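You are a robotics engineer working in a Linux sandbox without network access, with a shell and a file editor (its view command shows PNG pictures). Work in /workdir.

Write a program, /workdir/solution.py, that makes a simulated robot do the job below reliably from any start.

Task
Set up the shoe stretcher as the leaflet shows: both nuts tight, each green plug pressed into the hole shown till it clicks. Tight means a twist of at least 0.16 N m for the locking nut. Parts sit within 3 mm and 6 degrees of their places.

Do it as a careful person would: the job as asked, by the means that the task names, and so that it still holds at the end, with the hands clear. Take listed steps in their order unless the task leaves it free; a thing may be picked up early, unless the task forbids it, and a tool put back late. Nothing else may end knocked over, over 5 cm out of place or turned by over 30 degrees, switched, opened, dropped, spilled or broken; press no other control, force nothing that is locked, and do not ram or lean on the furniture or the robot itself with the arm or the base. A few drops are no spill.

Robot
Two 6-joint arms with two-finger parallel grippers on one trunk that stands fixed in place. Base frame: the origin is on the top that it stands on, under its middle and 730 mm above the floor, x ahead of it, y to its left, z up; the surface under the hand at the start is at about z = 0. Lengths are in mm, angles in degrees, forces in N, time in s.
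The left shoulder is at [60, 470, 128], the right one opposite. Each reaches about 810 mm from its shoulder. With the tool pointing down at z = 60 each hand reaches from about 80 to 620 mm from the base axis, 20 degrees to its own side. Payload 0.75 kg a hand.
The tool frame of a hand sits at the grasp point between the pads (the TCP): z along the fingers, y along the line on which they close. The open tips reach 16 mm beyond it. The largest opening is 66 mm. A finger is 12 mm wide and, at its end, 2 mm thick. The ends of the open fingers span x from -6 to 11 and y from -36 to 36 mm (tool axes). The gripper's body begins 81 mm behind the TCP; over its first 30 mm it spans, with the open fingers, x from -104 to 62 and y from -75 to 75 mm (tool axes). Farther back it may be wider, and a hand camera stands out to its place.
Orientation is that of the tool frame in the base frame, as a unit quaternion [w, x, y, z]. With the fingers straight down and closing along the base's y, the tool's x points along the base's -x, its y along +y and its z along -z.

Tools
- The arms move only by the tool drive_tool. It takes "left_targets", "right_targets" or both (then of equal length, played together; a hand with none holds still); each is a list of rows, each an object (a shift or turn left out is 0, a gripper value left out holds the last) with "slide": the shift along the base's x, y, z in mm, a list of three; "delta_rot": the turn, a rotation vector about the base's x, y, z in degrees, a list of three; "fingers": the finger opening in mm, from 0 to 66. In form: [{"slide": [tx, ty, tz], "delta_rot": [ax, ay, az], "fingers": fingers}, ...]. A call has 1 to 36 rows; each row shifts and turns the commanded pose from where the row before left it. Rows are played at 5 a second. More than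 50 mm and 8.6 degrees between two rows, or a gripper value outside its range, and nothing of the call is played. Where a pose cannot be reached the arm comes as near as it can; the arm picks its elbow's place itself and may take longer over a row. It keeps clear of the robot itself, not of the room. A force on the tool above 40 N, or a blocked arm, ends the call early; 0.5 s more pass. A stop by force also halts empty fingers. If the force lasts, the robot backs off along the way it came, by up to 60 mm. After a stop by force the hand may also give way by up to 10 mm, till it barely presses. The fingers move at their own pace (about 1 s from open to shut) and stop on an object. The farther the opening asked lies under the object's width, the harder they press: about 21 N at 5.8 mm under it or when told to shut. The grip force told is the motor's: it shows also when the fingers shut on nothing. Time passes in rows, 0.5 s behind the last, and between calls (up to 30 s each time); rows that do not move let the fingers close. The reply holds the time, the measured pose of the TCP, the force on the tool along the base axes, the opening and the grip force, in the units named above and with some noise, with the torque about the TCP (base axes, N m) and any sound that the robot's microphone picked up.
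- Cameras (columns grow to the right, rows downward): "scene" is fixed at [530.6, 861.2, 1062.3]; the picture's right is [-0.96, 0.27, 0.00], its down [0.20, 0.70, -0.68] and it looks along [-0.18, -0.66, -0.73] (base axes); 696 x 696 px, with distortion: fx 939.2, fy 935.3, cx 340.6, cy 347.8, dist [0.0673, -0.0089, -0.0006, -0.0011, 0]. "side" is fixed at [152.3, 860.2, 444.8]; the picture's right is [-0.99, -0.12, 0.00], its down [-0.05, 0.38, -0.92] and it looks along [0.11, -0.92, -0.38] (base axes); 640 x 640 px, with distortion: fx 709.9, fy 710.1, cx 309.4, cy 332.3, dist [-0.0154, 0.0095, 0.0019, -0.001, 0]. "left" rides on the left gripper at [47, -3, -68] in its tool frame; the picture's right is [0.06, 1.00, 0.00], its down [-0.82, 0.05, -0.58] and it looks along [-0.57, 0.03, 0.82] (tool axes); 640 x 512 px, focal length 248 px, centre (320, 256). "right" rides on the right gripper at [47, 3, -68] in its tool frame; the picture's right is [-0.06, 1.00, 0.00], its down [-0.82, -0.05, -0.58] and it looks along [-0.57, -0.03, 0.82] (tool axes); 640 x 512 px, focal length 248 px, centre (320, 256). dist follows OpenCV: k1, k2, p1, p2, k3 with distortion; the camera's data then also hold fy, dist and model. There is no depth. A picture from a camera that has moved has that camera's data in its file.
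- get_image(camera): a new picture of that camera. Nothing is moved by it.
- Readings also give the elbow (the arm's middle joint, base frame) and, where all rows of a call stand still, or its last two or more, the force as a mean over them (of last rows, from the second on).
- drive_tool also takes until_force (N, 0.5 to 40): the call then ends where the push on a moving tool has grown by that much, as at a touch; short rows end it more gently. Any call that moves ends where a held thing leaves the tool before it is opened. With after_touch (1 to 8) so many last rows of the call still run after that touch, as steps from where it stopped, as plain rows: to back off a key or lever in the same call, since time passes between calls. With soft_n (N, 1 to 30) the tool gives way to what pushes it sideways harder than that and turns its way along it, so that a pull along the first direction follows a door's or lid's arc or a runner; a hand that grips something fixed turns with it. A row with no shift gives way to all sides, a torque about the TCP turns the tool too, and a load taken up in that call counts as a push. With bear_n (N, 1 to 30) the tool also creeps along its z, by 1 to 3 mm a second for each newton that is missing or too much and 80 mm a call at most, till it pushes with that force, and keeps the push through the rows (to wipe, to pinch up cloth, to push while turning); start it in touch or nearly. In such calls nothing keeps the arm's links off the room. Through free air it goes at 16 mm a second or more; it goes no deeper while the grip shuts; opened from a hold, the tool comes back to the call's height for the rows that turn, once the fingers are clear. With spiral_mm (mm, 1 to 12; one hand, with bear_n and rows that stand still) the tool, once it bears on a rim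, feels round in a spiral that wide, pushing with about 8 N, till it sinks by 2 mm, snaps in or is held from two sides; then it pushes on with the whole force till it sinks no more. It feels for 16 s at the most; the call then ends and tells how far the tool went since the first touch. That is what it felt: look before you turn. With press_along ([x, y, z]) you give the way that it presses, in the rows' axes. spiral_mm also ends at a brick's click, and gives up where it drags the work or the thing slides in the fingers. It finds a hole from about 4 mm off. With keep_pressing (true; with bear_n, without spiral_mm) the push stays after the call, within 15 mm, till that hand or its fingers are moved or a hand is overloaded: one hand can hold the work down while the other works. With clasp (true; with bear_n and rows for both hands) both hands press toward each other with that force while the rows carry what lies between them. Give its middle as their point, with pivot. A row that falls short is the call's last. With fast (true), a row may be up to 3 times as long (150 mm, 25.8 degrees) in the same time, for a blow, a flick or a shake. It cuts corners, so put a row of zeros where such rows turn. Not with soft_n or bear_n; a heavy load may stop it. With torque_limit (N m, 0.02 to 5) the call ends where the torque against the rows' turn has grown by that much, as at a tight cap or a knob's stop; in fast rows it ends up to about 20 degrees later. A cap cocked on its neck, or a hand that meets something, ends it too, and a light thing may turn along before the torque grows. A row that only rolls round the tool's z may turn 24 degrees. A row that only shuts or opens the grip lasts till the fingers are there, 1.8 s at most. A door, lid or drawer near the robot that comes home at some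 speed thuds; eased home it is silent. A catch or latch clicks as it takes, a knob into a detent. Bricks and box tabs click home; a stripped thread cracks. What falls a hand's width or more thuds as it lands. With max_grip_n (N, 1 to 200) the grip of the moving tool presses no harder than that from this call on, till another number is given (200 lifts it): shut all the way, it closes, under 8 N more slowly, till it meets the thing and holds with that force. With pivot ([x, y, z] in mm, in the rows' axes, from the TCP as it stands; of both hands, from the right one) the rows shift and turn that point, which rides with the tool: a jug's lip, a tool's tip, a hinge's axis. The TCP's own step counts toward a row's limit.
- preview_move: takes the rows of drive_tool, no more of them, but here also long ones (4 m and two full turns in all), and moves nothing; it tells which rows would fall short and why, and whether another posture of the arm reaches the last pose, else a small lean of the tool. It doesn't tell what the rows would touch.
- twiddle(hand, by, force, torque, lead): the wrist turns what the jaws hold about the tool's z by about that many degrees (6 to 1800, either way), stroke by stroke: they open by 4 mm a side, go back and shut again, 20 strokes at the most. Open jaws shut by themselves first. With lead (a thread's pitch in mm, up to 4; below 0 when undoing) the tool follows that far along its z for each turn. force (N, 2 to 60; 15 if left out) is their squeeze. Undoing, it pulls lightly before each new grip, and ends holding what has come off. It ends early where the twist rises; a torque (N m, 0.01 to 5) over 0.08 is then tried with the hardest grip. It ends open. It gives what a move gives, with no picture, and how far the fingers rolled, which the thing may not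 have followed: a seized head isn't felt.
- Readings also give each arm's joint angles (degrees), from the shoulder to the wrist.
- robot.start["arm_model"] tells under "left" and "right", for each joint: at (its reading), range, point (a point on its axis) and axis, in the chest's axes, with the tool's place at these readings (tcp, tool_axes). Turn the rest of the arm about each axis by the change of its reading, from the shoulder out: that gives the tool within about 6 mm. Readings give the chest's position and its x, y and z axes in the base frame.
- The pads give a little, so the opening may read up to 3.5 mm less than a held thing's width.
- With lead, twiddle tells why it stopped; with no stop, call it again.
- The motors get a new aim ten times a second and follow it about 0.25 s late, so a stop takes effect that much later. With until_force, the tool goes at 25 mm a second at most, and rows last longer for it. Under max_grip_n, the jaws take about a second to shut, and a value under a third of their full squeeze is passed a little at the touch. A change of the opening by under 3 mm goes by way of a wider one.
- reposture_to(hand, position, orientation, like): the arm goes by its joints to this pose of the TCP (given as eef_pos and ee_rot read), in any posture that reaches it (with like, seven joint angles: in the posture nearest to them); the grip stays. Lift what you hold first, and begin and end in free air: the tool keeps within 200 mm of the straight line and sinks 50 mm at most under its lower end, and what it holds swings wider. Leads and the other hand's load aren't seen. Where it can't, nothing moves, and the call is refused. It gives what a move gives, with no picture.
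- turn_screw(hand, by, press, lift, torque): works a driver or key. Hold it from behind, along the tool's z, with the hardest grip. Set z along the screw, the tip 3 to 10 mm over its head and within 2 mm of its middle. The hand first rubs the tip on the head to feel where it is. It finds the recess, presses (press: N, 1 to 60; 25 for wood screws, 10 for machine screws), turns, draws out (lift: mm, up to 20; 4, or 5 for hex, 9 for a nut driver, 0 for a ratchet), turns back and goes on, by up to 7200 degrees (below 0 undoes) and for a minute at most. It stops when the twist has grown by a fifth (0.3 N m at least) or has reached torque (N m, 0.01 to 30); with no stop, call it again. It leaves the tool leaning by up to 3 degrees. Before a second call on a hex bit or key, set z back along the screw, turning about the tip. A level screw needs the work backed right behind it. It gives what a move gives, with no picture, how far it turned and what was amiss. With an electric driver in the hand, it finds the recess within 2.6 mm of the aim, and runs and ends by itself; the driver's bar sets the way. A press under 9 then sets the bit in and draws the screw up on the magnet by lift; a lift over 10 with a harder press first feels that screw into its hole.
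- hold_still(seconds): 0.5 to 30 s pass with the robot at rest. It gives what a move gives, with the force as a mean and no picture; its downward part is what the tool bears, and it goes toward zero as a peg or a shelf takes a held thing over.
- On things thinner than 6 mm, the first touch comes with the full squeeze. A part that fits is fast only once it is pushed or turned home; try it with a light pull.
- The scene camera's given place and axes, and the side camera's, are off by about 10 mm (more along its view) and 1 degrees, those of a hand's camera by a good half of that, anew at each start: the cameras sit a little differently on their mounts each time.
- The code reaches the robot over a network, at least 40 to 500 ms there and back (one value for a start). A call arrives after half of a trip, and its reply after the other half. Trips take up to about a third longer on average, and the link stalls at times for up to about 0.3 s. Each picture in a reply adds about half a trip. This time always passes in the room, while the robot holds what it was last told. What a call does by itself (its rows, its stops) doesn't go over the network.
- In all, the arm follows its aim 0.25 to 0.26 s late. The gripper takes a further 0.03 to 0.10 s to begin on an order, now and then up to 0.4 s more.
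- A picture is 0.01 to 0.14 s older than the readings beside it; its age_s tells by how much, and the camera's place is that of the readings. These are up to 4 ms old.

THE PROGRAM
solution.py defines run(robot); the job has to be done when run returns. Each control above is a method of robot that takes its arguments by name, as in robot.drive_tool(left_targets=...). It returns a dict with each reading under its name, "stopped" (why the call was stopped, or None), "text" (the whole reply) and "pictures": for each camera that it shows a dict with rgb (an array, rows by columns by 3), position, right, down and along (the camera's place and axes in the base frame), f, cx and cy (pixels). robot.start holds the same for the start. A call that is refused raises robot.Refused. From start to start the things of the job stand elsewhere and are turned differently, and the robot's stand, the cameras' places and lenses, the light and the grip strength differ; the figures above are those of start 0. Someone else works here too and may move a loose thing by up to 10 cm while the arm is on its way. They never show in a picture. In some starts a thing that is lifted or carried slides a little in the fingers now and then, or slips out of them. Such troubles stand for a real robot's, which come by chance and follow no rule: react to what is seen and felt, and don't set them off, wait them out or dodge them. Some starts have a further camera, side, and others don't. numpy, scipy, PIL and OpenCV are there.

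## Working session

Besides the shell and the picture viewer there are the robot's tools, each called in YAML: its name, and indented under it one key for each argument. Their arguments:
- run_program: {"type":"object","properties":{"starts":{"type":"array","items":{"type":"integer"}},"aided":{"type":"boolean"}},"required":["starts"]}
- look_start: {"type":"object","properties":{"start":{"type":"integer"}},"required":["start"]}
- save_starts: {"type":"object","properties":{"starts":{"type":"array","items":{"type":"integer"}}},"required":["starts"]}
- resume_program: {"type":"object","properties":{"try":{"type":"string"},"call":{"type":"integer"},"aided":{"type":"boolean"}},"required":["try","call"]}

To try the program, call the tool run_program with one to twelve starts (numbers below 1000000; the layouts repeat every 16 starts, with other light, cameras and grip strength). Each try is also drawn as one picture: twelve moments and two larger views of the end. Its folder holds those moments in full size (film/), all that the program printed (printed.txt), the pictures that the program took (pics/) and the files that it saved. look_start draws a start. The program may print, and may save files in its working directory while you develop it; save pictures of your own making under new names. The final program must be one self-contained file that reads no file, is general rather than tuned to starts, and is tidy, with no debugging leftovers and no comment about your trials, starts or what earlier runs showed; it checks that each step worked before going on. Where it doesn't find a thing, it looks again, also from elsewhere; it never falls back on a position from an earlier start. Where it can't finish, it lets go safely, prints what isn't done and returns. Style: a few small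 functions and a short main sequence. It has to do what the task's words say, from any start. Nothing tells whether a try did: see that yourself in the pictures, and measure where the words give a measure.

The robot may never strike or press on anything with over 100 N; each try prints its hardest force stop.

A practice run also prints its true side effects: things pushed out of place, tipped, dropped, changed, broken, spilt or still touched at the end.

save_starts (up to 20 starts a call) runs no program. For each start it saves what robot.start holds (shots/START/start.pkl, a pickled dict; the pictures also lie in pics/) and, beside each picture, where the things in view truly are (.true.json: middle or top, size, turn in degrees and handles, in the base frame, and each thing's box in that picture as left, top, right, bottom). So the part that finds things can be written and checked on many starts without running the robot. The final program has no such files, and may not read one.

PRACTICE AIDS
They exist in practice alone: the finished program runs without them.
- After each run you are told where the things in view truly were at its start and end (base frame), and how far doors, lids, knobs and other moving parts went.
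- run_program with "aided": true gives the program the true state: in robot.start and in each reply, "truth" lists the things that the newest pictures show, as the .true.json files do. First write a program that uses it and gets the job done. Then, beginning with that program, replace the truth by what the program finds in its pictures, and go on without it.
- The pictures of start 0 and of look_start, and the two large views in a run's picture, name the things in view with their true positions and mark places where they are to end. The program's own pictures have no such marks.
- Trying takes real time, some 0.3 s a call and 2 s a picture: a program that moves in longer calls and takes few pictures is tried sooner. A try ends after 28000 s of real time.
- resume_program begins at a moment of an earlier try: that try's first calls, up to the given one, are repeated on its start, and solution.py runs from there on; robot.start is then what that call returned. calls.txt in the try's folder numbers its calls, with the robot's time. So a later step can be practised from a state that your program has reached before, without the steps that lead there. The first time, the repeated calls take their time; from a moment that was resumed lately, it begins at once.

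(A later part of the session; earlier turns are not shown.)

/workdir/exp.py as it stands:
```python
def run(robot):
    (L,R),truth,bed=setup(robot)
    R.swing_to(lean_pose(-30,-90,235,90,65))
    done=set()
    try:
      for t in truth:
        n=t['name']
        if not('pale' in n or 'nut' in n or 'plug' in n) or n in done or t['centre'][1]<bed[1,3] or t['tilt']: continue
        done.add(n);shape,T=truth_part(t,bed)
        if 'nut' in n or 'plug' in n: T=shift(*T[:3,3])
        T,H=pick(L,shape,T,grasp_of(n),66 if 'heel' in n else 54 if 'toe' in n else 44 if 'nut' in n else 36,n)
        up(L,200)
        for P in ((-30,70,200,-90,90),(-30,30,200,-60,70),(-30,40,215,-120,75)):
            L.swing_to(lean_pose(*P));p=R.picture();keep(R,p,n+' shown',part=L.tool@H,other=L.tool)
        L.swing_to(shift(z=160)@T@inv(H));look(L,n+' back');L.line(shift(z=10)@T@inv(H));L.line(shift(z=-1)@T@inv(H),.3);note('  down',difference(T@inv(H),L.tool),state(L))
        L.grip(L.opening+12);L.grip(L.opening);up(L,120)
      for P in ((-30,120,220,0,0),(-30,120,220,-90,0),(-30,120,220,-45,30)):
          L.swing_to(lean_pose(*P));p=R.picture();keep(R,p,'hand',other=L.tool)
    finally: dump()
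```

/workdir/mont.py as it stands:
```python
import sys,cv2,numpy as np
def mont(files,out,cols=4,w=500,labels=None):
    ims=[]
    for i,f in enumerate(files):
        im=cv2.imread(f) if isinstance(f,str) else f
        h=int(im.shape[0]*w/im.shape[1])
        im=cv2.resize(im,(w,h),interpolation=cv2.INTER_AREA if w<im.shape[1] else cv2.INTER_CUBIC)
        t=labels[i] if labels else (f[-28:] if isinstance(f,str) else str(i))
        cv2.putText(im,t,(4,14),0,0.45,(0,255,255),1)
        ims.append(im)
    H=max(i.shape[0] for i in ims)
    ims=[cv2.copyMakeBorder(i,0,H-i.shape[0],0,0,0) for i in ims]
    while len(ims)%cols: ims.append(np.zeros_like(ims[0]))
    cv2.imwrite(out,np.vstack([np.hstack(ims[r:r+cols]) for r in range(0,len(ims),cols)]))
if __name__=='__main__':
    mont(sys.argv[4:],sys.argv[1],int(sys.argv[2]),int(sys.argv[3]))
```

```bash
cd /workdir && ls && wc -l src/*.py devlib.py exp.py mock.py dv.py
```

```text
ba.py
devlib.py
dv.py
exp.py
geo.py
mk.sh
mock.py
mock0.py
mont.py
pics
runs
shots
solution.py
src
start0
t1.py
t10.py
t11.py
t12.py
t13.py
t14.py
t15.py
t16.py
t17.py
t2.py
t3.py
t4.py
t5.py
t6.py
t7.py
t8.py
t9.py
tmp
   73 src/a_geom.py
  206 src/b_fit.py
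   89 src/c_shapes.py
   46 src/d_kin.py
  149 src/e_arm.py
   64 devlib.py
   19 exp.py
   38 mock.py
   34 dv.py
  718 total
```

```bash
cd /workdir && cat src/a_geom.py src/b_fit.py
```

```text
import itertools

import cv2
import numpy as np
from scipy.spatial import ConvexHull
from scipy.spatial.transform import Rotation

cv2.setNumThreads(1)
X, Y, Z = np.eye(3)


# ---------------------------------------------------------------- poses (4 x 4 matrices; mm and degrees)

def unit(v):
    return v / np.maximum(np.linalg.norm(v, axis=-1, keepdims=True), 1e-9)


def pose(rotation=np.eye(3), place=(0, 0, 0)):
    T = np.eye(4)
    T[:3, :3], T[:3, 3] = rotation, place
    return T


def shift(x=0.0, y=0.0, z=0.0):
    return pose(place=(x, y, z))


def turn(axis, angle):
    return pose(cv2.Rodrigues(np.radians(angle) * np.asarray(axis, float))[0])


def inv(T):
    return pose(T[:3, :3].T, -T[:3, :3].T @ T[:3, 3])


def apply(T, points):
    return np.asarray(points, float) @ T[:3, :3].T + T[:3, 3]


def from_twist(twist):
    return shift(*twist[:3]) @ turn(twist[3:], 1)


def twist_of(T):
    return np.r_[T[:3, 3], Rotation.from_matrix(T[:3, :3]).as_rotvec(degrees=True)]


def difference(A, B):
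    """Shift and turn, along the base's axes, that take pose A to pose B."""
    return twist_of(pose(B[:3, :3] @ A[:3, :3].T, B[:3, 3] - A[:3, 3]))


def moved(T, twist):
    """Pose T shifted, and turned about its own origin, along the base's axes."""
    return pose(turn(twist[3:], 1)[:3, :3] @ T[:3, :3], T[:3, 3] + twist[:3])


def angle_between(a, b):
    return np.degrees(np.arccos(np.clip(unit(a) @ unit(b), -1, 1)))


def swing(a, b):
    """The shortest turn that takes direction a to direction b."""
    axis = np.cross(a, b)
    if np.linalg.norm(axis) < 1e-6:
        axis = np.cross(a, X if abs(unit(a)[0]) < 0.9 else Y)
    return turn(unit(axis), angle_between(a, b))


def heading(v):
    return np.degrees(np.arctan2(v[1], v[0]))


# ---------------------------------------------------------------- fitting shapes to the edges in a picture

# How a thing differs from what is around it: weights on its shares of red, green and blue and on its brightness.
GREEN, BLUE, YELLOW = (-0.5, 1, -0.5, 0), (-1, 0, 1, 0), (1, 0, -1, 0)
RED, DARK, PLAIN = (1, -1, 0, 0), (0, 0, 0, -0.1), (0, 0, 0, 0)
CONTRAST = np.array([[0.33, 0.33, 0.33], [1.2, -1.2, 0], [0.5, 0.5, -1]], np.float32)


class Solid:
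    """A convex piece. It shows its silhouette and its creases that are sharper than `crease` degrees."""

    def __init__(self, points, tint=PLAIN, crease=180):
        hull = ConvexHull(points)
        face, corner = np.nonzero(hull.neighbors > np.arange(len(hull.neighbors))[:, None])
        normals = np.stack([hull.equations[face, :3], hull.equations[hull.neighbors[face, corner], :3]], 1)
        ends = hull.points[np.stack([hull.simplices[face, (corner + k) % 3] for k in (1, 2)], 1)]
        bend = (normals[:, 0] * normals[:, 1]).sum(1)
        real = bend < 0.99999
        self.ends, self.normals, self.sharp = ends[real], normals[real], bend[real] < np.cos(np.radians(crease))
        self.points, self.tint = hull.points[hull.vertices], tint
        self.planes = np.unique(hull.equations.round(4), axis=0)

    def edges(self, eye):
        """The edges that face the eye: their ends, a direction that points out of the piece, and their tints."""
        facing = ((eye - self.ends[:, :1]) * self.normals).sum(2) > 0
        rim = facing[:, 0] != facing[:, 1]
        seen = rim | (self.sharp & facing[:, 0])
        return self.ends[seen], self.normals[seen].sum(1), np.outer(rim[seen], self.tint)


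class Mark:
    """A line on a surface, seen from within `cone` degrees of `normal`. A loop has the tint on its inside."""
    planes = None

    def __init__(self, points, normal, tint=PLAIN, cone=80, inside=None):
        self.points = np.asarray(points, float)
        self.ends = np.stack([self.points[:-1], self.points[1:]], 1)
        self.outward = self.ends.mean(1) - (self.points.mean(0) if inside is None else inside)
        self.normal, self.tint, self.least = unit(np.asarray(normal, float)), tint, np.cos(np.radians(cone))

    def edges(self, eye):
        seen = unit(eye - self.ends[:, 0]) @ self.normal > self.least
        return self.ends[seen], self.outward[seen], np.tile(self.tint, (seen.sum(), 1))


def hidden(planes, eye, points, margin):
    """Which points lie in or behind a convex piece that is grown by the margin."""
    at_eye = planes[:, :3] @ eye + planes[:, 3] - margin
    at_point = points @ planes[:, :3].T + planes[:, 3] - margin
    with np.errstate(divide="ignore", invalid="ignore"):
        crossing = at_eye / (at_eye - at_point)
    enter = np.where(at_eye > 0, np.where(at_point < 0, crossing, 9), 0).max(1)
    leave = np.where((at_eye <= 0) & (at_point > 0), crossing, 1).min(1)
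    return enter < leave


class Picture:
    """A hand camera's picture. `camera` is its pose, and `fingers` marks the pixels that the fingers cover."""

    def __init__(self, data, gain=1.0):
        self.rgb = data["rgb"].astype(np.float32) * np.float32(gain)
        self.f, self.centre = data["f"], np.array([data["cx"], data["cy"]]) - 0.5
        self.size = np.array(self.rgb.shape[1::-1])
        self.fingers = np.zeros(self.rgb.shape[:2], np.uint8)
        self.camera = np.eye(4)

    def pixels(self, points):
        """Where points that are given in the camera's frame show."""
        return points[..., :2] / np.maximum(points[..., 2:], 1.0) * self.f + self.centre

    def project(self, points):
        return self.pixels(apply(inv(self.camera), points))

    def ray(self, pixel):
        return self.camera[:3, :3] @ unit(np.r_[(np.asarray(pixel) - self.centre) / self.f, 1])

    def at_height(self, pixel, z):
        ray = self.ray(pixel)
        return self.camera[:3, 3] + ray * (z - self.camera[2, 3]) / min(ray[2], -1e-3)

    def clear(self, pixels, border=4):
        """Which pixels lie inside the picture and off the fingers."""
        within = np.clip(pixels, border, self.size - 1 - border)
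        column, row = np.moveaxis(np.rint(within).astype(int), -1, 0)
        return (within == pixels).all(-1) & (self.fingers[row, column] == 0)

    def sample(self, pixels):
        pixels = np.atleast_2d(pixels).astype(np.float32)
        grid = pixels if pixels.ndim == 3 else pixels[None]
        return cv2.remap(self.rgb, grid, None, cv2.INTER_LINEAR, borderMode=cv2.BORDER_REPLICATE).reshape(
            pixels.shape[:-1] + (3,))


def shares(rgb):
    total = rgb.sum(-1, keepdims=True) + 30
    return np.concatenate([(rgb + 10) / total, np.log(total)], -1)


def outline(picture, shape, seen_as, screens=(), most=500):
    """Points on the visible edges of a shape whose pose in the camera's frame is `seen_as`.

    `screens` are pairs of a piece and its pose in the camera's frame that may stand in front.
    Returns the points, the edges' outward normals in the picture, and their tints."""
    eye = inv(seen_as)[:3, 3]
    found = [piece.edges(eye) for piece in shape]
    ends, outward, tints = (np.concatenate(part) for part in zip(*found))
    on_solid = np.repeat([piece.planes is not None for piece in shape], [len(part[0]) for part in found])
    along, sight = ends[:, 1] - ends[:, 0], ends.mean(1) - eye
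    across = np.cross(along, sight)
    length = np.linalg.norm(across, axis=1) / np.maximum((sight ** 2).sum(1), 60.0 ** 2) * picture.f
    total = np.cumsum(length)
    marks = np.arange(1.0, total[-1], 2.5) if len(total) else np.zeros(0)
    edge = np.searchsorted(total, marks)
    points = ends[edge, 1] - along[edge] * ((total[edge] - marks) / length[edge])[:, None]
    in_camera = apply(seen_as, points)
    keep = np.flatnonzero((in_camera[:, 2] > 15) & picture.clear(picture.pixels(in_camera)))
    keep = keep[::len(keep) // most + 1]
    for piece in shape:
        if piece.planes is not None:
            keep = keep[~(on_solid[edge[keep]] & hidden(piece.planes, eye, points[keep], -0.3))]
    for piece, place in screens:
        keep = keep[~hidden(piece.planes, inv(place)[:3, 3], apply(inv(place), in_camera[keep]), 1.0)]
    edge = edge[keep]
    normals = across[edge] * np.where((across[edge] * outward[edge]).sum(1) < 0, -1, 1)[:, None]
    return points[keep], unit((normals @ seen_as[:3, :3].T)[:, :2]), tints[edge]


def edge_candidates(picture, pixels, normals, tints, reach, count=4):
    """The likeliest edges within reach of each pixel along its normal: how far off they are, and their weights."""
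    step = 0.5 if reach < 8 else 1.0
    side = int(2 / step)
    offsets = np.arange(-np.ceil(reach) - 3, np.ceil(reach) + 3.1, step)
    line = pixels[:, None] + offsets[:, None] * normals[:, None]
    tangents = (normals[:, ::-1] * [1, -1])[:, None]
    colours = sum(picture.sample(line + k * tangents) for k in (-1, 0, 1)) / 3
    slope = cv2.Sobel(colours, -1, 1, 0, ksize=1) @ CONTRAST.T / (2 * step)
    slope = np.linalg.norm(cv2.GaussianBlur(slope, (3, 1), 0), axis=2)
    middle, before, after = slope[:, side:-side], slope[:, side - 1:-side - 1], slope[:, side + 1:1 - side]
    look = shares(colours)
    change = ((look[:, :-2 * side] - look[:, 2 * side:]) * tints[:, None]).sum(2)
    weight = np.clip((middle - 1.0) / (3 + 0.05 * colours[:, side:-side].mean(2)), 0, 1.5) ** 0.7
    weight *= np.where(tints.any(1)[:, None], np.clip(0.2 + change / 0.03, 0.02, 1), 0.5)
    weight *= (middle > before) & (middle >= after) & picture.clear(line[:, side:-side], 2)
    where = offsets[side:-side] + 0.5 * step * (before - after) / np.minimum(before - 2 * middle + after, -1e-6)
    best = np.argsort(-weight, 1)[:, :count]
    return np.take_along_axis(where, best, 1), np.take_along_axis(weight, best, 1)


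class Sight:
    """One shape in one picture; its pose in the camera's frame is `before @ correction @ after`."""

    def __init__(self, picture, shape, before, after=np.eye(4), screens=(), most=500):
        self.picture, self.shape, self.before, self.after = picture, shape, before, after
        self.screens, self.most = screens, most

    def measure(self, correction, reach):
        seen_as = self.before @ correction @ self.after
        points, self.normals, tints = outline(self.picture, self.shape, seen_as, self.screens, self.most)
        self.points, self.pixels = apply(self.after, points), self.picture.pixels(apply(seen_as, points))
        self.tinted = tints.any(1)
        if len(points):
            self.offsets, self.weights = edge_candidates(self.picture, self.pixels, self.normals, tints, reach)
        return len(points)

    def equations(self, correction, spread):
        """Each edge point's slope, gap to the edges near it, and weight."""
        T = self.before @ correction
        points = apply(T, self.points)
        gaps = self.offsets - ((self.picture.pixels(points) - self.pixels) * self.normals).sum(1)[:, None]
        weights = self.weights * np.exp(-0.5 * (gaps / spread) ** 2)
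        total = weights.sum(1)
        depth = np.maximum(points[:, 2:], 1.0)
        slope = np.c_[self.normals, -(self.normals * points[:, :2] / depth).sum(1)] * self.picture.f / depth
        slope = slope @ T[:3, :3]
        slope = np.c_[slope, np.radians(np.cross(self.points, slope))]
        return slope, (weights * gaps).sum(1) / (total + 1e-9), total / (total + 0.25)


def spread_of(*sigmas):
    return np.diag(np.square(np.array(sigmas, float)))


class Fit:
    """The correction that best lays the sights on their pictures' edges, given its expected covariance.

    `support` is the share of edge points that found an edge, and `certainty` the inverse covariance."""

    def __init__(self, sights, covariance, reaches):
        self.correction, self.support, self.count = np.eye(4), 0.0, 0
        self.certainty = np.zeros((6, 6))
        prior = np.linalg.inv(covariance)
        for reach in reaches:
            live = [sight for sight in sights if sight.measure(self.correction, reach)]
            if not live:
                self.support, self.count = 0.0, 0
                return
            for spread in np.maximum(reach * np.array([0.6, 0.45, 0.33, 0.25, 0.18, 0.13]), 0.7):
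                parts = [sight.equations(self.correction, spread) for sight in live]
                slope, gap, weight = (np.concatenate(part) for part in zip(*parts))
                weighted = slope.T * weight / (4 * spread ** 2)
                self.certainty = weighted @ slope
                step = np.linalg.solve(self.certainty + prior, weighted @ gap - prior @ twist_of(self.correction))
                self.correction = self.correction @ from_twist(step)
            self.support, self.count = weight.mean() / 0.8, len(weight)
```

```bash
cd /workdir && cat src/c_shapes.py src/d_kin.py
```

```text
# ---------------------------------------------------------------- the shapes of things

def box(x0, x1, y0, y1, z0, z1, chamfer=0.0):
    c = chamfer
    return np.array([*itertools.product((x0, x1), (y0, y1), (z0, z1 - c)),
                     *itertools.product((x0 + c, x1 - c), (y0 + c, y1 - c), (z1,))], float)


def circle(radius, z, sides=20):
    angles = np.linspace(0, 2 * np.pi, sides + 1)
    return np.c_[radius * np.cos(angles), radius * np.sin(angles), np.full(sides + 1, z)]


def lathe(profile, sides=20):
    return np.vstack([circle(radius, z, sides)[1:] for radius, z in profile])


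def station_shape(y):
    wedge = [(x, y + side * half, z) for x, half in ((-60, 2.7), (-20.5, 7)) for side in (1, -1) for z in (40, 48.5)]
    return [Solid(box(-99, 133, y - 39.7, y + 39.7, 28, 40), YELLOW, 60),
            Solid(box(85, 105, y - 5.8, y + 5.8, 40, 78, 2)),
            Solid(lathe([(4, 78), (4, 93), (3, 94)], 12) + [95, y, 0]),
            Solid(box(-70, -20, y + 20, y + 28, 40, 48, 2)),
            Solid(box(-70, -20, y - 28, y - 20, 40, 48, 2)),
            Solid(wedge, YELLOW, 60),
            Solid(lathe([(3.8, -20), (3.8, 50)], 8)[:, [2, 0, 1]] + [0, y, 44.5], DARK)]


BED = [Solid(box(-140, 140, -135, 135, 12, 28, 2), BLUE), *station_shape(72), *station_shape(-72)]
RACK_HOLES = [(-110, y) for y in (240, 300, -240, -300)]
BOARD = [Solid(box(-125, -95, y - 50, y + 50, 12, 22), YELLOW) for y in (270, -270)]
BOARD += [Mark(circle(4, 22, 12) + [x, y, 0], Z, DARK) for x, y in RACK_HOLES]
BOARD += [Mark([(-152, -406, 12), (-152, 406, 12), (152, 406, 12), (152, -406, 12), (-152, -406, 12)], Z, BLUE, 88)]


def heel_shape(tint):
    """The origin lies under the slot, and the round side points along x."""
    arc = np.radians(np.linspace(-90, 90, 9))
    points = []
    for z, half, flat, round_end in ((0, 25, -27, 33), (6, 26, -29.1, 34.5), (20, 25.3, -29.8, 34.1), (30, 24, -27.2, 32.5),
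                                     (39.3, 20.4, -24, 27.2)):
        points += [(flat, half, z), (flat, -half, z)]
        points += [(round_end - 1.08 * half * (1 - np.cos(a)), half * np.sin(a), z) for a in arc]
    slot = [(10.6 * a, 6.3 * b, 39.3) for a, b in ((1, 1), (1, -1), (-1, -1), (-1, 1), (1, 1))]
    return [Solid(points, tint, 50), Mark(slot, Z, DARK, inside=(0, 0, 39.3))]


def toe_holes(length, bulge):
    """The far and the near hole."""
    return np.array([(-43, 16 * bulge, 40.6), (-85, 16 * bulge, 33)]) - [(0, 0, 1.3), (0, 0, 3)] * np.array(length < 130)


def toe_shape(length, bulge, tint):
    """The origin lies at the foot of the back end of the flat side, and the toe points along -x."""
    ribs = [(0, 31.1, 51.7), (0.12, 33.8, 49), (0.25, 36.2, 44.7), (0.4, 37.7, 41.6), (0.55, 38, 38.7), (0.7, 35.6, 34.3),
            (0.82, 30.4, 30), (0.92, 22.4, 25.6), (0.97, 14.3, 22.6), (1, 6.8, 17.6)]
    section = [(0, 0), (0, 1), (0.32, 1), (0.65, 0.953), (0.867, 0.828), (0.962, 0.657), (1, 0.29), (0.99, 0)]
    points = [(-length * along, bulge * width * a, height * b) for along, width, height in ribs for a, b in section]
    return [Solid(points, tint, 50)] + [Mark(circle(5.7, 0, 12) + hole, Z, DARK, 50) for hole in toe_holes(length, bulge)]


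NUT = [Solid(lathe([(14.5, 5), (14.5, 13.7), (13.7, 15)], 24), DARK), Solid(lathe([(7, 0), (7, 5)], 12)),
       Mark(circle(6.5, 15.6), Z, YELLOW), Mark(circle(4.4, 15.6), Z, DARK)]
PLUG = [Solid(lathe([(9.9, 6.8), (9.9, 15.4), (9.1, 17.3), (7, 20.2), (3, 21.8)]), GREEN), Solid(lathe([(3, 0), (3, 7)], 10))]

FINGER_EDGE = np.array([(17.4, 18.1, -25), (8.6, 1, 16.3), (8.6, 0, 16.3), (-1.5, 0, 16.3), (-23.6, 6.2, -45)])
FINGER_PIECES = [np.r_[FINGER_EDGE, [(-1.5, 1, 16.3), (-23.6, 27, -45), (19, 5, -32), (19, 21, -32)]],
                 np.array([(x, y, z) for x, z in ((18, -28), (29, -40), (32, -52), (27, -66), (-30, -66), (-24, -45))
                           for y in (5 - (z + 28) / 10, 21 - (z + 28) / 2.2)]),
                 box(-30, 27, 8, 42, -81, -62)]


def finger_edges(opening):
    lines = []
    for side in (1, -1):
        line = (FINGER_EDGE + [0, opening / 2, 0]) * [1, side, 1]
        inside = np.array([0, side * (opening / 2 + 14), -30])
        lines += [Mark(part, (1, 0, -1), DARK, 170, inside) for part in (line[:2], line[2:])]
    return lines


def finger_mask(picture, mount, opening):
    mask = np.zeros_like(picture.fingers)
    for piece, side in itertools.product(FINGER_PIECES, (1, -1)):
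        pixels = picture.pixels(apply(inv(mount), (piece + [0, opening / 2, 0]) * [1, side, 1]))
        cv2.fillConvexPoly(mask, cv2.convexHull(np.clip(pixels, -9000, 9000).round().astype(np.int32)), 1)
    return cv2.dilate(mask, np.ones((7, 7), np.uint8))




# ---------------------------------------------------------------- the arms' joints

UPPER_ARM, FOREARM, HAND = np.array([59.55, 0, 300]), 300.0, 199.7
LOWEST, HIGHEST = np.array([[-175, -104, 14, -175, -105, -175], [175, 70, 178, 175, 126, 175]], float)


class Chain:
    """The six joints of one arm: waist, shoulder, elbow, forearm roll, wrist pitch and wrist roll."""

    def __init__(self, side):
        self.side, self.shoulder = side, np.array([60, 470.0 * side, 128])
        self.axes = np.array([-side * Z, Y, Y, -side * Z, Y, -side * Z])
        self.links = np.array([self.shoulder, (0, 0, 0), UPPER_ARM, FOREARM * Z, (0, 0, 0), (0, 0, 0)])

    def frames(self, angles):
        steps = [shift(*link) @ turn(axis, angle) for link, axis, angle in zip(self.links, self.axes, angles)]
        return list(itertools.accumulate(steps, np.matmul))

    def tool(self, angles):
        return self.frames(angles)[-1] @ shift(z=HAND)

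    def slopes(self, angles):
        """How the tool shifts and turns for each degree of each joint."""
        frames = np.array(self.frames(angles))
        axes = np.einsum("nij,nj->ni", frames[:, :3, :3], self.axes)
        return np.c_[np.radians(np.cross(axes, apply(frames[-1], HAND * Z) - frames[:, :3, 3])), axes].T

    def angles(self, tool):
        """The joint angles for a pose, or for a stack of poses, with the elbow up and the wrist bent down."""
        x, y, z = np.moveaxis(tool[..., :3, 3] - HAND * tool[..., :3, 2] - self.shoulder, -1, 0)
        upper, crook = np.linalg.norm(UPPER_ARM), np.arctan2(UPPER_ARM[0], UPPER_ARM[2])
        bend = np.arccos(np.clip((x * x + y * y + z * z - upper ** 2 - FOREARM ** 2) / (2 * upper * FOREARM), -1, 1))
        waist, elbow = np.arctan2(y, x), bend + crook
        shoulder = np.arctan2(np.hypot(x, y), z) - crook - np.arctan2(FOREARM * np.sin(bend), upper + FOREARM * np.cos(bend))
        forearm = Rotation.from_euler("ZY", np.stack([waist, shoulder + elbow], -1)).as_matrix()
        wrist = np.swapaxes(forearm, -1, -2) @ tool[..., :3, :3]
        roll, spin = np.arctan2(wrist[..., 1, 2], wrist[..., 0, 2]), np.arctan2(wrist[..., 2, 1], -wrist[..., 2, 0])
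        pitch = np.arccos(np.clip(wrist[..., 2, 2], -1, 1))
        return np.degrees(np.stack([waist, shoulder, elbow, roll, pitch, spin], -1)) * self.axes.sum(1)

    def margin(self, tool):
        """How many degrees are left to the nearest joint limit."""
        angles = self.angles(tool)
        return np.minimum(angles - LOWEST, HIGHEST - angles).min(-1)
```

```bash
cd /workdir && cat src/e_arm.py devlib.py exp.py
```

```text
# ---------------------------------------------------------------- one arm, steered in the bed's frame

DOWN = turn(Y, 180)
FRICTION = np.array([0.1, 0.55, 0.27, 0.18, 0.17, 0.1])
PASSING = slice(20, 26)


def droop(angles):
    """How many degrees each joint sinks under the arm's weight."""
    upper, fore, hand = np.sin(np.radians(np.cumsum(angles[..., [1, 2, 4]], -1) + [11, 0, 0])).T
    return np.stack([0 * hand, 1.05 * upper + 0.45 * fore, 0.45 * fore + 0.2 * hand, 0 * hand, 0.15 * hand, 0 * hand], -1)


def camera_pose(data):
    return pose(Rotation.from_matrix(np.array([data["right"], data["down"], data["along"]]).T).as_matrix(), data["position"])


class Arm:
    """The readings are off by some degrees, so each picture of the bed refines `errors`: the place of the base (6),
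    the joints' offsets (6), the tool's seat (6), the links' bending (2), and offsets that pass with the posture (6)."""

    def __init__(self, robot, name, side):
        self.robot, self.name, self.side, self.chain = robot, name, side, Chain(side)
        self.read(robot.start)
        self.aim, self.lead = self.angles - droop(self.angles), np.zeros(6)
        self.told_mount = inv(self.chain.tool(self.angles)) @ camera_pose(robot.start["pictures"][name])
        self.mount, self.gain, self.base = self.told_mount, np.ones(3), np.eye(4)
        self.errors, self.looked_from = np.zeros(26), self.angles
        self.covariance = spread_of(25, 25, 1, 0.1, 0.1, 3, *[2.5] * 6, 1, 1, 1, 0.4, 0.4, 0.4, 0.5, 0.5, *[0.15] * 6)

    def read(self, reply):
        w, x, y, z = reply[self.name + "_ee_rot"]
        told = pose(Rotation.from_quat([x, y, z, w]).as_matrix(), reply[self.name + "_eef_pos"])
        self.angles, self.opening, self.reply = self.chain.angles(told), reply[self.name + "_opening"], reply

    def offsets(self, angles, errors):
        return errors[6:12] + errors[PASSING] + droop(angles) * [0, errors[18], errors[19], 0, 0, 0]

    def tool_at(self, angles, errors):
        tool = self.chain.tool(angles + self.offsets(angles, errors))
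        return self.base @ from_twist(errors[:6]) @ tool @ from_twist(errors[12:18])

    @property
    def tool(self):
        return self.tool_at(self.angles, self.errors)

    def angles_for(self, tool):
        """The joint readings at which the tool has this pose, or this stack of poses."""
        true = self.chain.angles(inv(self.base @ from_twist(self.errors[:6])) @ tool @ inv(from_twist(self.errors[12:18])))
        return true - self.offsets(true, self.errors)

    def picture(self):
        data = self.robot.get_image(camera=self.name)["pictures"][self.name]
        self.angles = self.chain.angles(camera_pose(data) @ inv(self.told_mount))
        picture = Picture(data, self.gain)
        picture.camera, picture.fingers = self.tool @ self.mount, finger_mask(picture, self.mount, self.opening)
        return picture

    def find_mount(self, picture):
        """Measure from the fingers' edges where the camera sits on the hand."""
        sight = Sight(picture, finger_edges(self.opening), np.eye(4), inv(self.told_mount))
        picture.fingers = np.zeros_like(picture.fingers)
        fit = Fit([sight], spread_of(8, 8, 8, 0.7, 0.7, 0.7), (50, 25, 12, 5, 3))
        self.mount = self.told_mount @ inv(fit.correction)
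        picture.camera, picture.fingers = self.tool @ self.mount, finger_mask(picture, self.mount, self.opening)
        return fit.support

    def locate(self, picture, screens=()):
        """Refine the arm's errors and the picture's pose from the bed and board; `screens` may hide parts of them."""
        fade = np.ones(26)
        fade[PASSING] = np.exp(-np.linalg.norm(self.angles - self.looked_from) / 25)
        errors = self.errors * fade
        covariance = self.covariance * np.outer(fade, fade) + np.diag(0.15 ** 2 * (1 - fade ** 2))
        camera = self.tool_at(self.angles, errors) @ self.mount
        slopes = np.array([twist_of(inv(self.tool_at(self.angles, errors + step) @ self.mount) @ camera)
                           for step in np.eye(26) * 0.01]).T / 0.01
        expected = slopes @ covariance @ slopes.T + spread_of(0.3, 0.3, 0.3, 0.08, 0.08, 0.08)
        doubt = np.sqrt(np.trace(expected[:3, :3]) + 20 * np.trace(expected[3:, 3:]))
        reaches = [reach for reach in (30, 18, 10, 6) if reach < 2 * doubt] + [4, 2.5]
        screens = [(piece, inv(camera) @ place) for piece, place in screens]
        fit = Fit([Sight(picture, BED + BOARD, np.eye(4), inv(camera), screens)], expected, reaches)
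        if fit.support > 0.5:
            gain = covariance @ slopes.T @ np.linalg.inv(expected)
            errors = errors + gain @ twist_of(fit.correction)
            covariance = covariance - gain @ (expected - np.linalg.inv(np.linalg.inv(expected) + fit.certainty)) @ gain.T
            camera = camera @ inv(fit.correction)
        self.errors, self.covariance, self.looked_from, picture.camera = errors, covariance, self.angles, camera
        return fit

    def play(self, aims, fingers=None, **options):
        """Send the motors through these joint angles, one row each. Returns why the robot stopped, if it did."""
        for first in range(0, len(aims), 36):
            chunk, before = aims[first:first + 36], self.angles
            tools = [self.chain.tool(angles) for angles in [self.aim, *chunk]]
            rows = [dict(slide=list(step[:3]), delta_rot=list(step[3:])) for step in map(difference, tools, tools[1:])]
            if fingers is not None:
                rows[0]["fingers"] = float(fingers)
            self.read(self.robot.drive_tool(**{self.name + "_targets": rows}, **options))
            if self.reply["stopped"]:
                self.aim, self.lead = self.angles, np.clip(droop(self.angles), -FRICTION, FRICTION)
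                return self.reply["stopped"]
            self.aim = chunk[-1]

    def follow(self, path, pace=1.0, **options):
        """Go through these joint readings, easing in and out, and leading each joint by its friction."""
        path, start = np.array([self.angles, *path]), self.angles
        tools = [self.chain.tool(angles) for angles in path]
        steps = np.array(list(map(difference, tools, tools[1:])))
        length = np.r_[0, np.cumsum(np.maximum(np.linalg.norm(steps[:, :3], axis=1) / 40,
                                               np.linalg.norm(steps[:, 3:], axis=1) / 6.5) + 1e-6)]
        count = int(length[-1] / pace + min(2, np.sqrt(3 * length[-1] / pace))) + 1
        speeds = np.minimum(np.minimum(np.arange(1, count + 1), np.arange(count, 0, -1)), 3)
        marks = np.cumsum(speeds) / speeds.sum() * length[-1]
        rows = np.array([np.interp(marks, length, joint) for joint in path.T]).T
        bias = self.aim + droop(start) - start - self.lead
        aims, lead = [], self.lead
        for row, step in zip(rows, np.diff([start, *rows], axis=0)):
            lead = np.clip(lead + 12 * step, -FRICTION, FRICTION)
            aims.append(row - droop(row) + lead + bias * np.exp(-np.linalg.norm(row - start) / 25))
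        stopped = self.play(aims + aims[-1:] * int(length[-1] > 0.5), **options)
        if not stopped:
            self.lead = lead
        return stopped

    def line(self, goal, pace=1.0, **options):
        """Move the tool straight to a pose."""
        start = self.tool
        step = difference(start, goal)
        count = int(max(np.linalg.norm(step[:3]) / 15, np.linalg.norm(step[3:]) / 5)) + 1
        return self.follow(self.angles_for(np.array([moved(start, step * k / count) for k in range(1, count + 1)])), pace, **options)

    def swing_to(self, goal, pace=1.0, **options):
        """Move by the joints to a pose."""
        return self.follow(np.linspace(self.angles, self.angles_for(goal), 12)[1:], pace, **options)

    def settle(self, goal, tolerance=(0.5, 0.5, 1.0), tries=5):
        """Correct the pose until the tool is within the tolerances along x, y and z, and within a degree."""
        for _ in range(tries):
            error = difference(self.tool, goal)
            if (abs(error[:3]) < tolerance).all() and np.linalg.norm(error[3:]) < 1:
                return True
            if self.line(goal):
                break
        return False

    def grip(self, opening, **options):
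        return self.play([self.aim] * 2, opening, **options)
import os, pickle, time
np.set_printoptions(precision=2, suppress=True, linewidth=200)
LOG=[]
def note(*a):
    print(*a,file=open('log.txt','a'))
def keep(arm,picture,tag,**k):
    LOG.append(dict(tag=tag,hand=arm.name,rgb=np.clip(picture.rgb/arm.gain,0,255).round().astype('u1'),camera=picture.camera,fingers=np.packbits(picture.fingers),tool=arm.tool,mount=arm.mount,opening=arm.opening,angles=arm.angles,lead=arm.lead,**k))
def dump():
    pickle.dump(LOG,open('log.pkl','wb'))
def lean_pose(x,y,z,yaw=0,lean=0,side=0):
    return shift(x,y,z)@turn(Z,yaw)@turn(Y,-lean)@turn(X,side)@DOWN
def truth_pose(t,bed):
    return inv(bed)@shift(*t['centre'])@turn(Z,t['yaw']+90)
def truth_bed(truth):
    t=[t for t in truth if 'bed' in t['name']][0]
    return shift(t['centre'][0],t['centre'][1],0)@turn(Z,t['yaw']+90)
PARTS={'long pale':(140,-1,YELLOW),'short pale':(120,1,YELLOW),'long dark':(140,1,RED),'short dark':(120,-1,RED)}
def truth_part(t,bed):
    """shape, pose"""
    T=truth_pose(t,bed);n=t['name']
    if 'toe' in n:
        L,b,tint=PARTS[n[:-10]];return toe_shape(L,b,tint),T@shift(L/2,-b*18.5,-26)
    if 'heel' in n: return heel_shape(YELLOW if 'pale' in n else RED),T@shift(-2.5,0,-20)
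    return (NUT,T@shift(z=-8)) if 'nut' in n else (PLUG,T@shift(z=-11))
def fit_part(pictures,shape,T,cov,reaches):
    c=shift(*shape[0].points.mean(0))
    f=Fit([Sight(p,shape,inv(p.camera)@T@c,inv(c)) for p in pictures],cov,reaches)
    return T@c@f.correction@inv(c),f
def look(a,tag,**k):
    p=a.picture();c0=p.camera
    if tag=='first': a.find_mount(p)
    f=a.locate(p);note(a.name,tag,'sup %.2f n %d'%(f.support,f.count),difference(c0,p.camera).round(1),'t',a.reply['time_s']);keep(a,p,tag,support=f.support,**k)
    return p
def setup(robot,both=True):
    truth=robot.start['truth'];bed=truth_bed(truth)
    arms=[Arm(robot,'left',1),Arm(robot,'right',-1)]
    for a in arms:
        a.base=inv(bed)
        a.line(shift(z=max(0,250-a.tool[2,3]))@a.tool);park(a)
    for a in arms:
        s=a.side
        for k,P in enumerate([(-80,s*130,260,0,-8),(-40,s*260,200,0,-12),(-20,s*130,160,-s*70,-10),(-70,s*60,170,s*50,10)]):
            a.swing_to(lean_pose(*P));look(a,'first' if k==0 else 'bed')
        park(a)
    return arms,truth,bed
def park(a): a.swing_to(a.base@lean_pose(300,a.side*500,260))
def up(a,z): a.line(shift(z=max(0,z-a.tool[2,3]))@a.tool)
def travel(a,T,z=170):
    up(a,z);a.swing_to(shift(z=max(0,z-T[2,3]))@T);a.line(T)
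def state(a):
    r=a.reply;return 'open %.1f grip %.1f F %s'%(a.opening,r[a.name+'_grasp_force'],np.array(r[a.name+'_force']))+' '+' | '.join(l for l in r['text'].split('\n') if not l.startswith(('left','right','time','chest')))[:300]
def pick(a,shape,T,G,opening,tag):
    travel(a,T@G@shift(z=-50));a.grip(opening)
    p=look(a,tag+' pre');T1,f=fit_part([p],shape,T,spread_of(3,3,.7,.5,.5,3),(8,4,2.5));note('  part',difference(T,T1),'sup %.2f'%f.support);T=T1
    a.line(T@G@shift(z=-12));a.settle(T@G@shift(z=-12),(1,1,2),2);a.line(T@G);note('  at',difference(T@G,a.tool))
    a.grip(0);a.grip(0);note('  shut',difference(T@G,a.tool),state(a));H=inv(a.tool)@T
    a.line(shift(z=40)@a.tool,.5)
    p=look(a,tag+' held',held=H);T1,f=fit_part([p],shape,p.camera@inv(a.mount)@H,spread_of(2,1,2,2,4,2),(10,6,4,2.5));H1=a.mount@inv(p.camera)@T1
    note('  held',difference(H,H1),'sup %.2f n %d'%(f.support,f.count),state(a));LOG[-1]['held']=H1;LOG[-1]['shape']=tag
    return T,H1
def grasp_of(name):
    if 'toe' in name: return shift(-PARTS[name[:-10]][0]*.43,PARTS[name[:-10]][1]*18.7,32)@DOWN@shift(x=-3.5)
    if 'heel' in name: return shift(0,0,25)@DOWN@shift(x=-3.5)
    return (shift(0,0,21) if 'nut' in name else shift(0,0,24.5))@DOWN@shift(x=-3.5)
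def run(robot):
    (L,R),truth,bed=setup(robot)
    R.swing_to(lean_pose(-30,-90,235,90,65))
    done=set()
    try:
      for t in truth:
        n=t['name']
        if not('pale' in n or 'nut' in n or 'plug' in n) or n in done or t['centre'][1]<bed[1,3] or t['tilt']: continue
        done.add(n);shape,T=truth_part(t,bed)
        if 'nut' in n or 'plug' in n: T=shift(*T[:3,3])
        T,H=pick(L,shape,T,grasp_of(n),66 if 'heel' in n else 54 if 'toe' in n else 44 if 'nut' in n else 36,n)
        up(L,200)
        for P in ((-30,70,200,-90,90),(-30,30,200,-60,70),(-30,40,215,-120,75)):
            L.swing_to(lean_pose(*P));p=R.picture();keep(R,p,n+' shown',part=L.tool@H,other=L.tool)
        L.swing_to(shift(z=160)@T@inv(H));look(L,n+' back');L.line(shift(z=10)@T@inv(H));L.line(shift(z=-1)@T@inv(H),.3);note('  down',difference(T@inv(H),L.tool),state(L))
        L.grip(L.opening+12);L.grip(L.opening);up(L,120)
      for P in ((-30,120,220,0,0),(-30,120,220,-90,0),(-30,120,220,-45,30)):
          L.swing_to(lean_pose(*P));p=R.picture();keep(R,p,'hand',other=L.tool)
    finally: dump()
```

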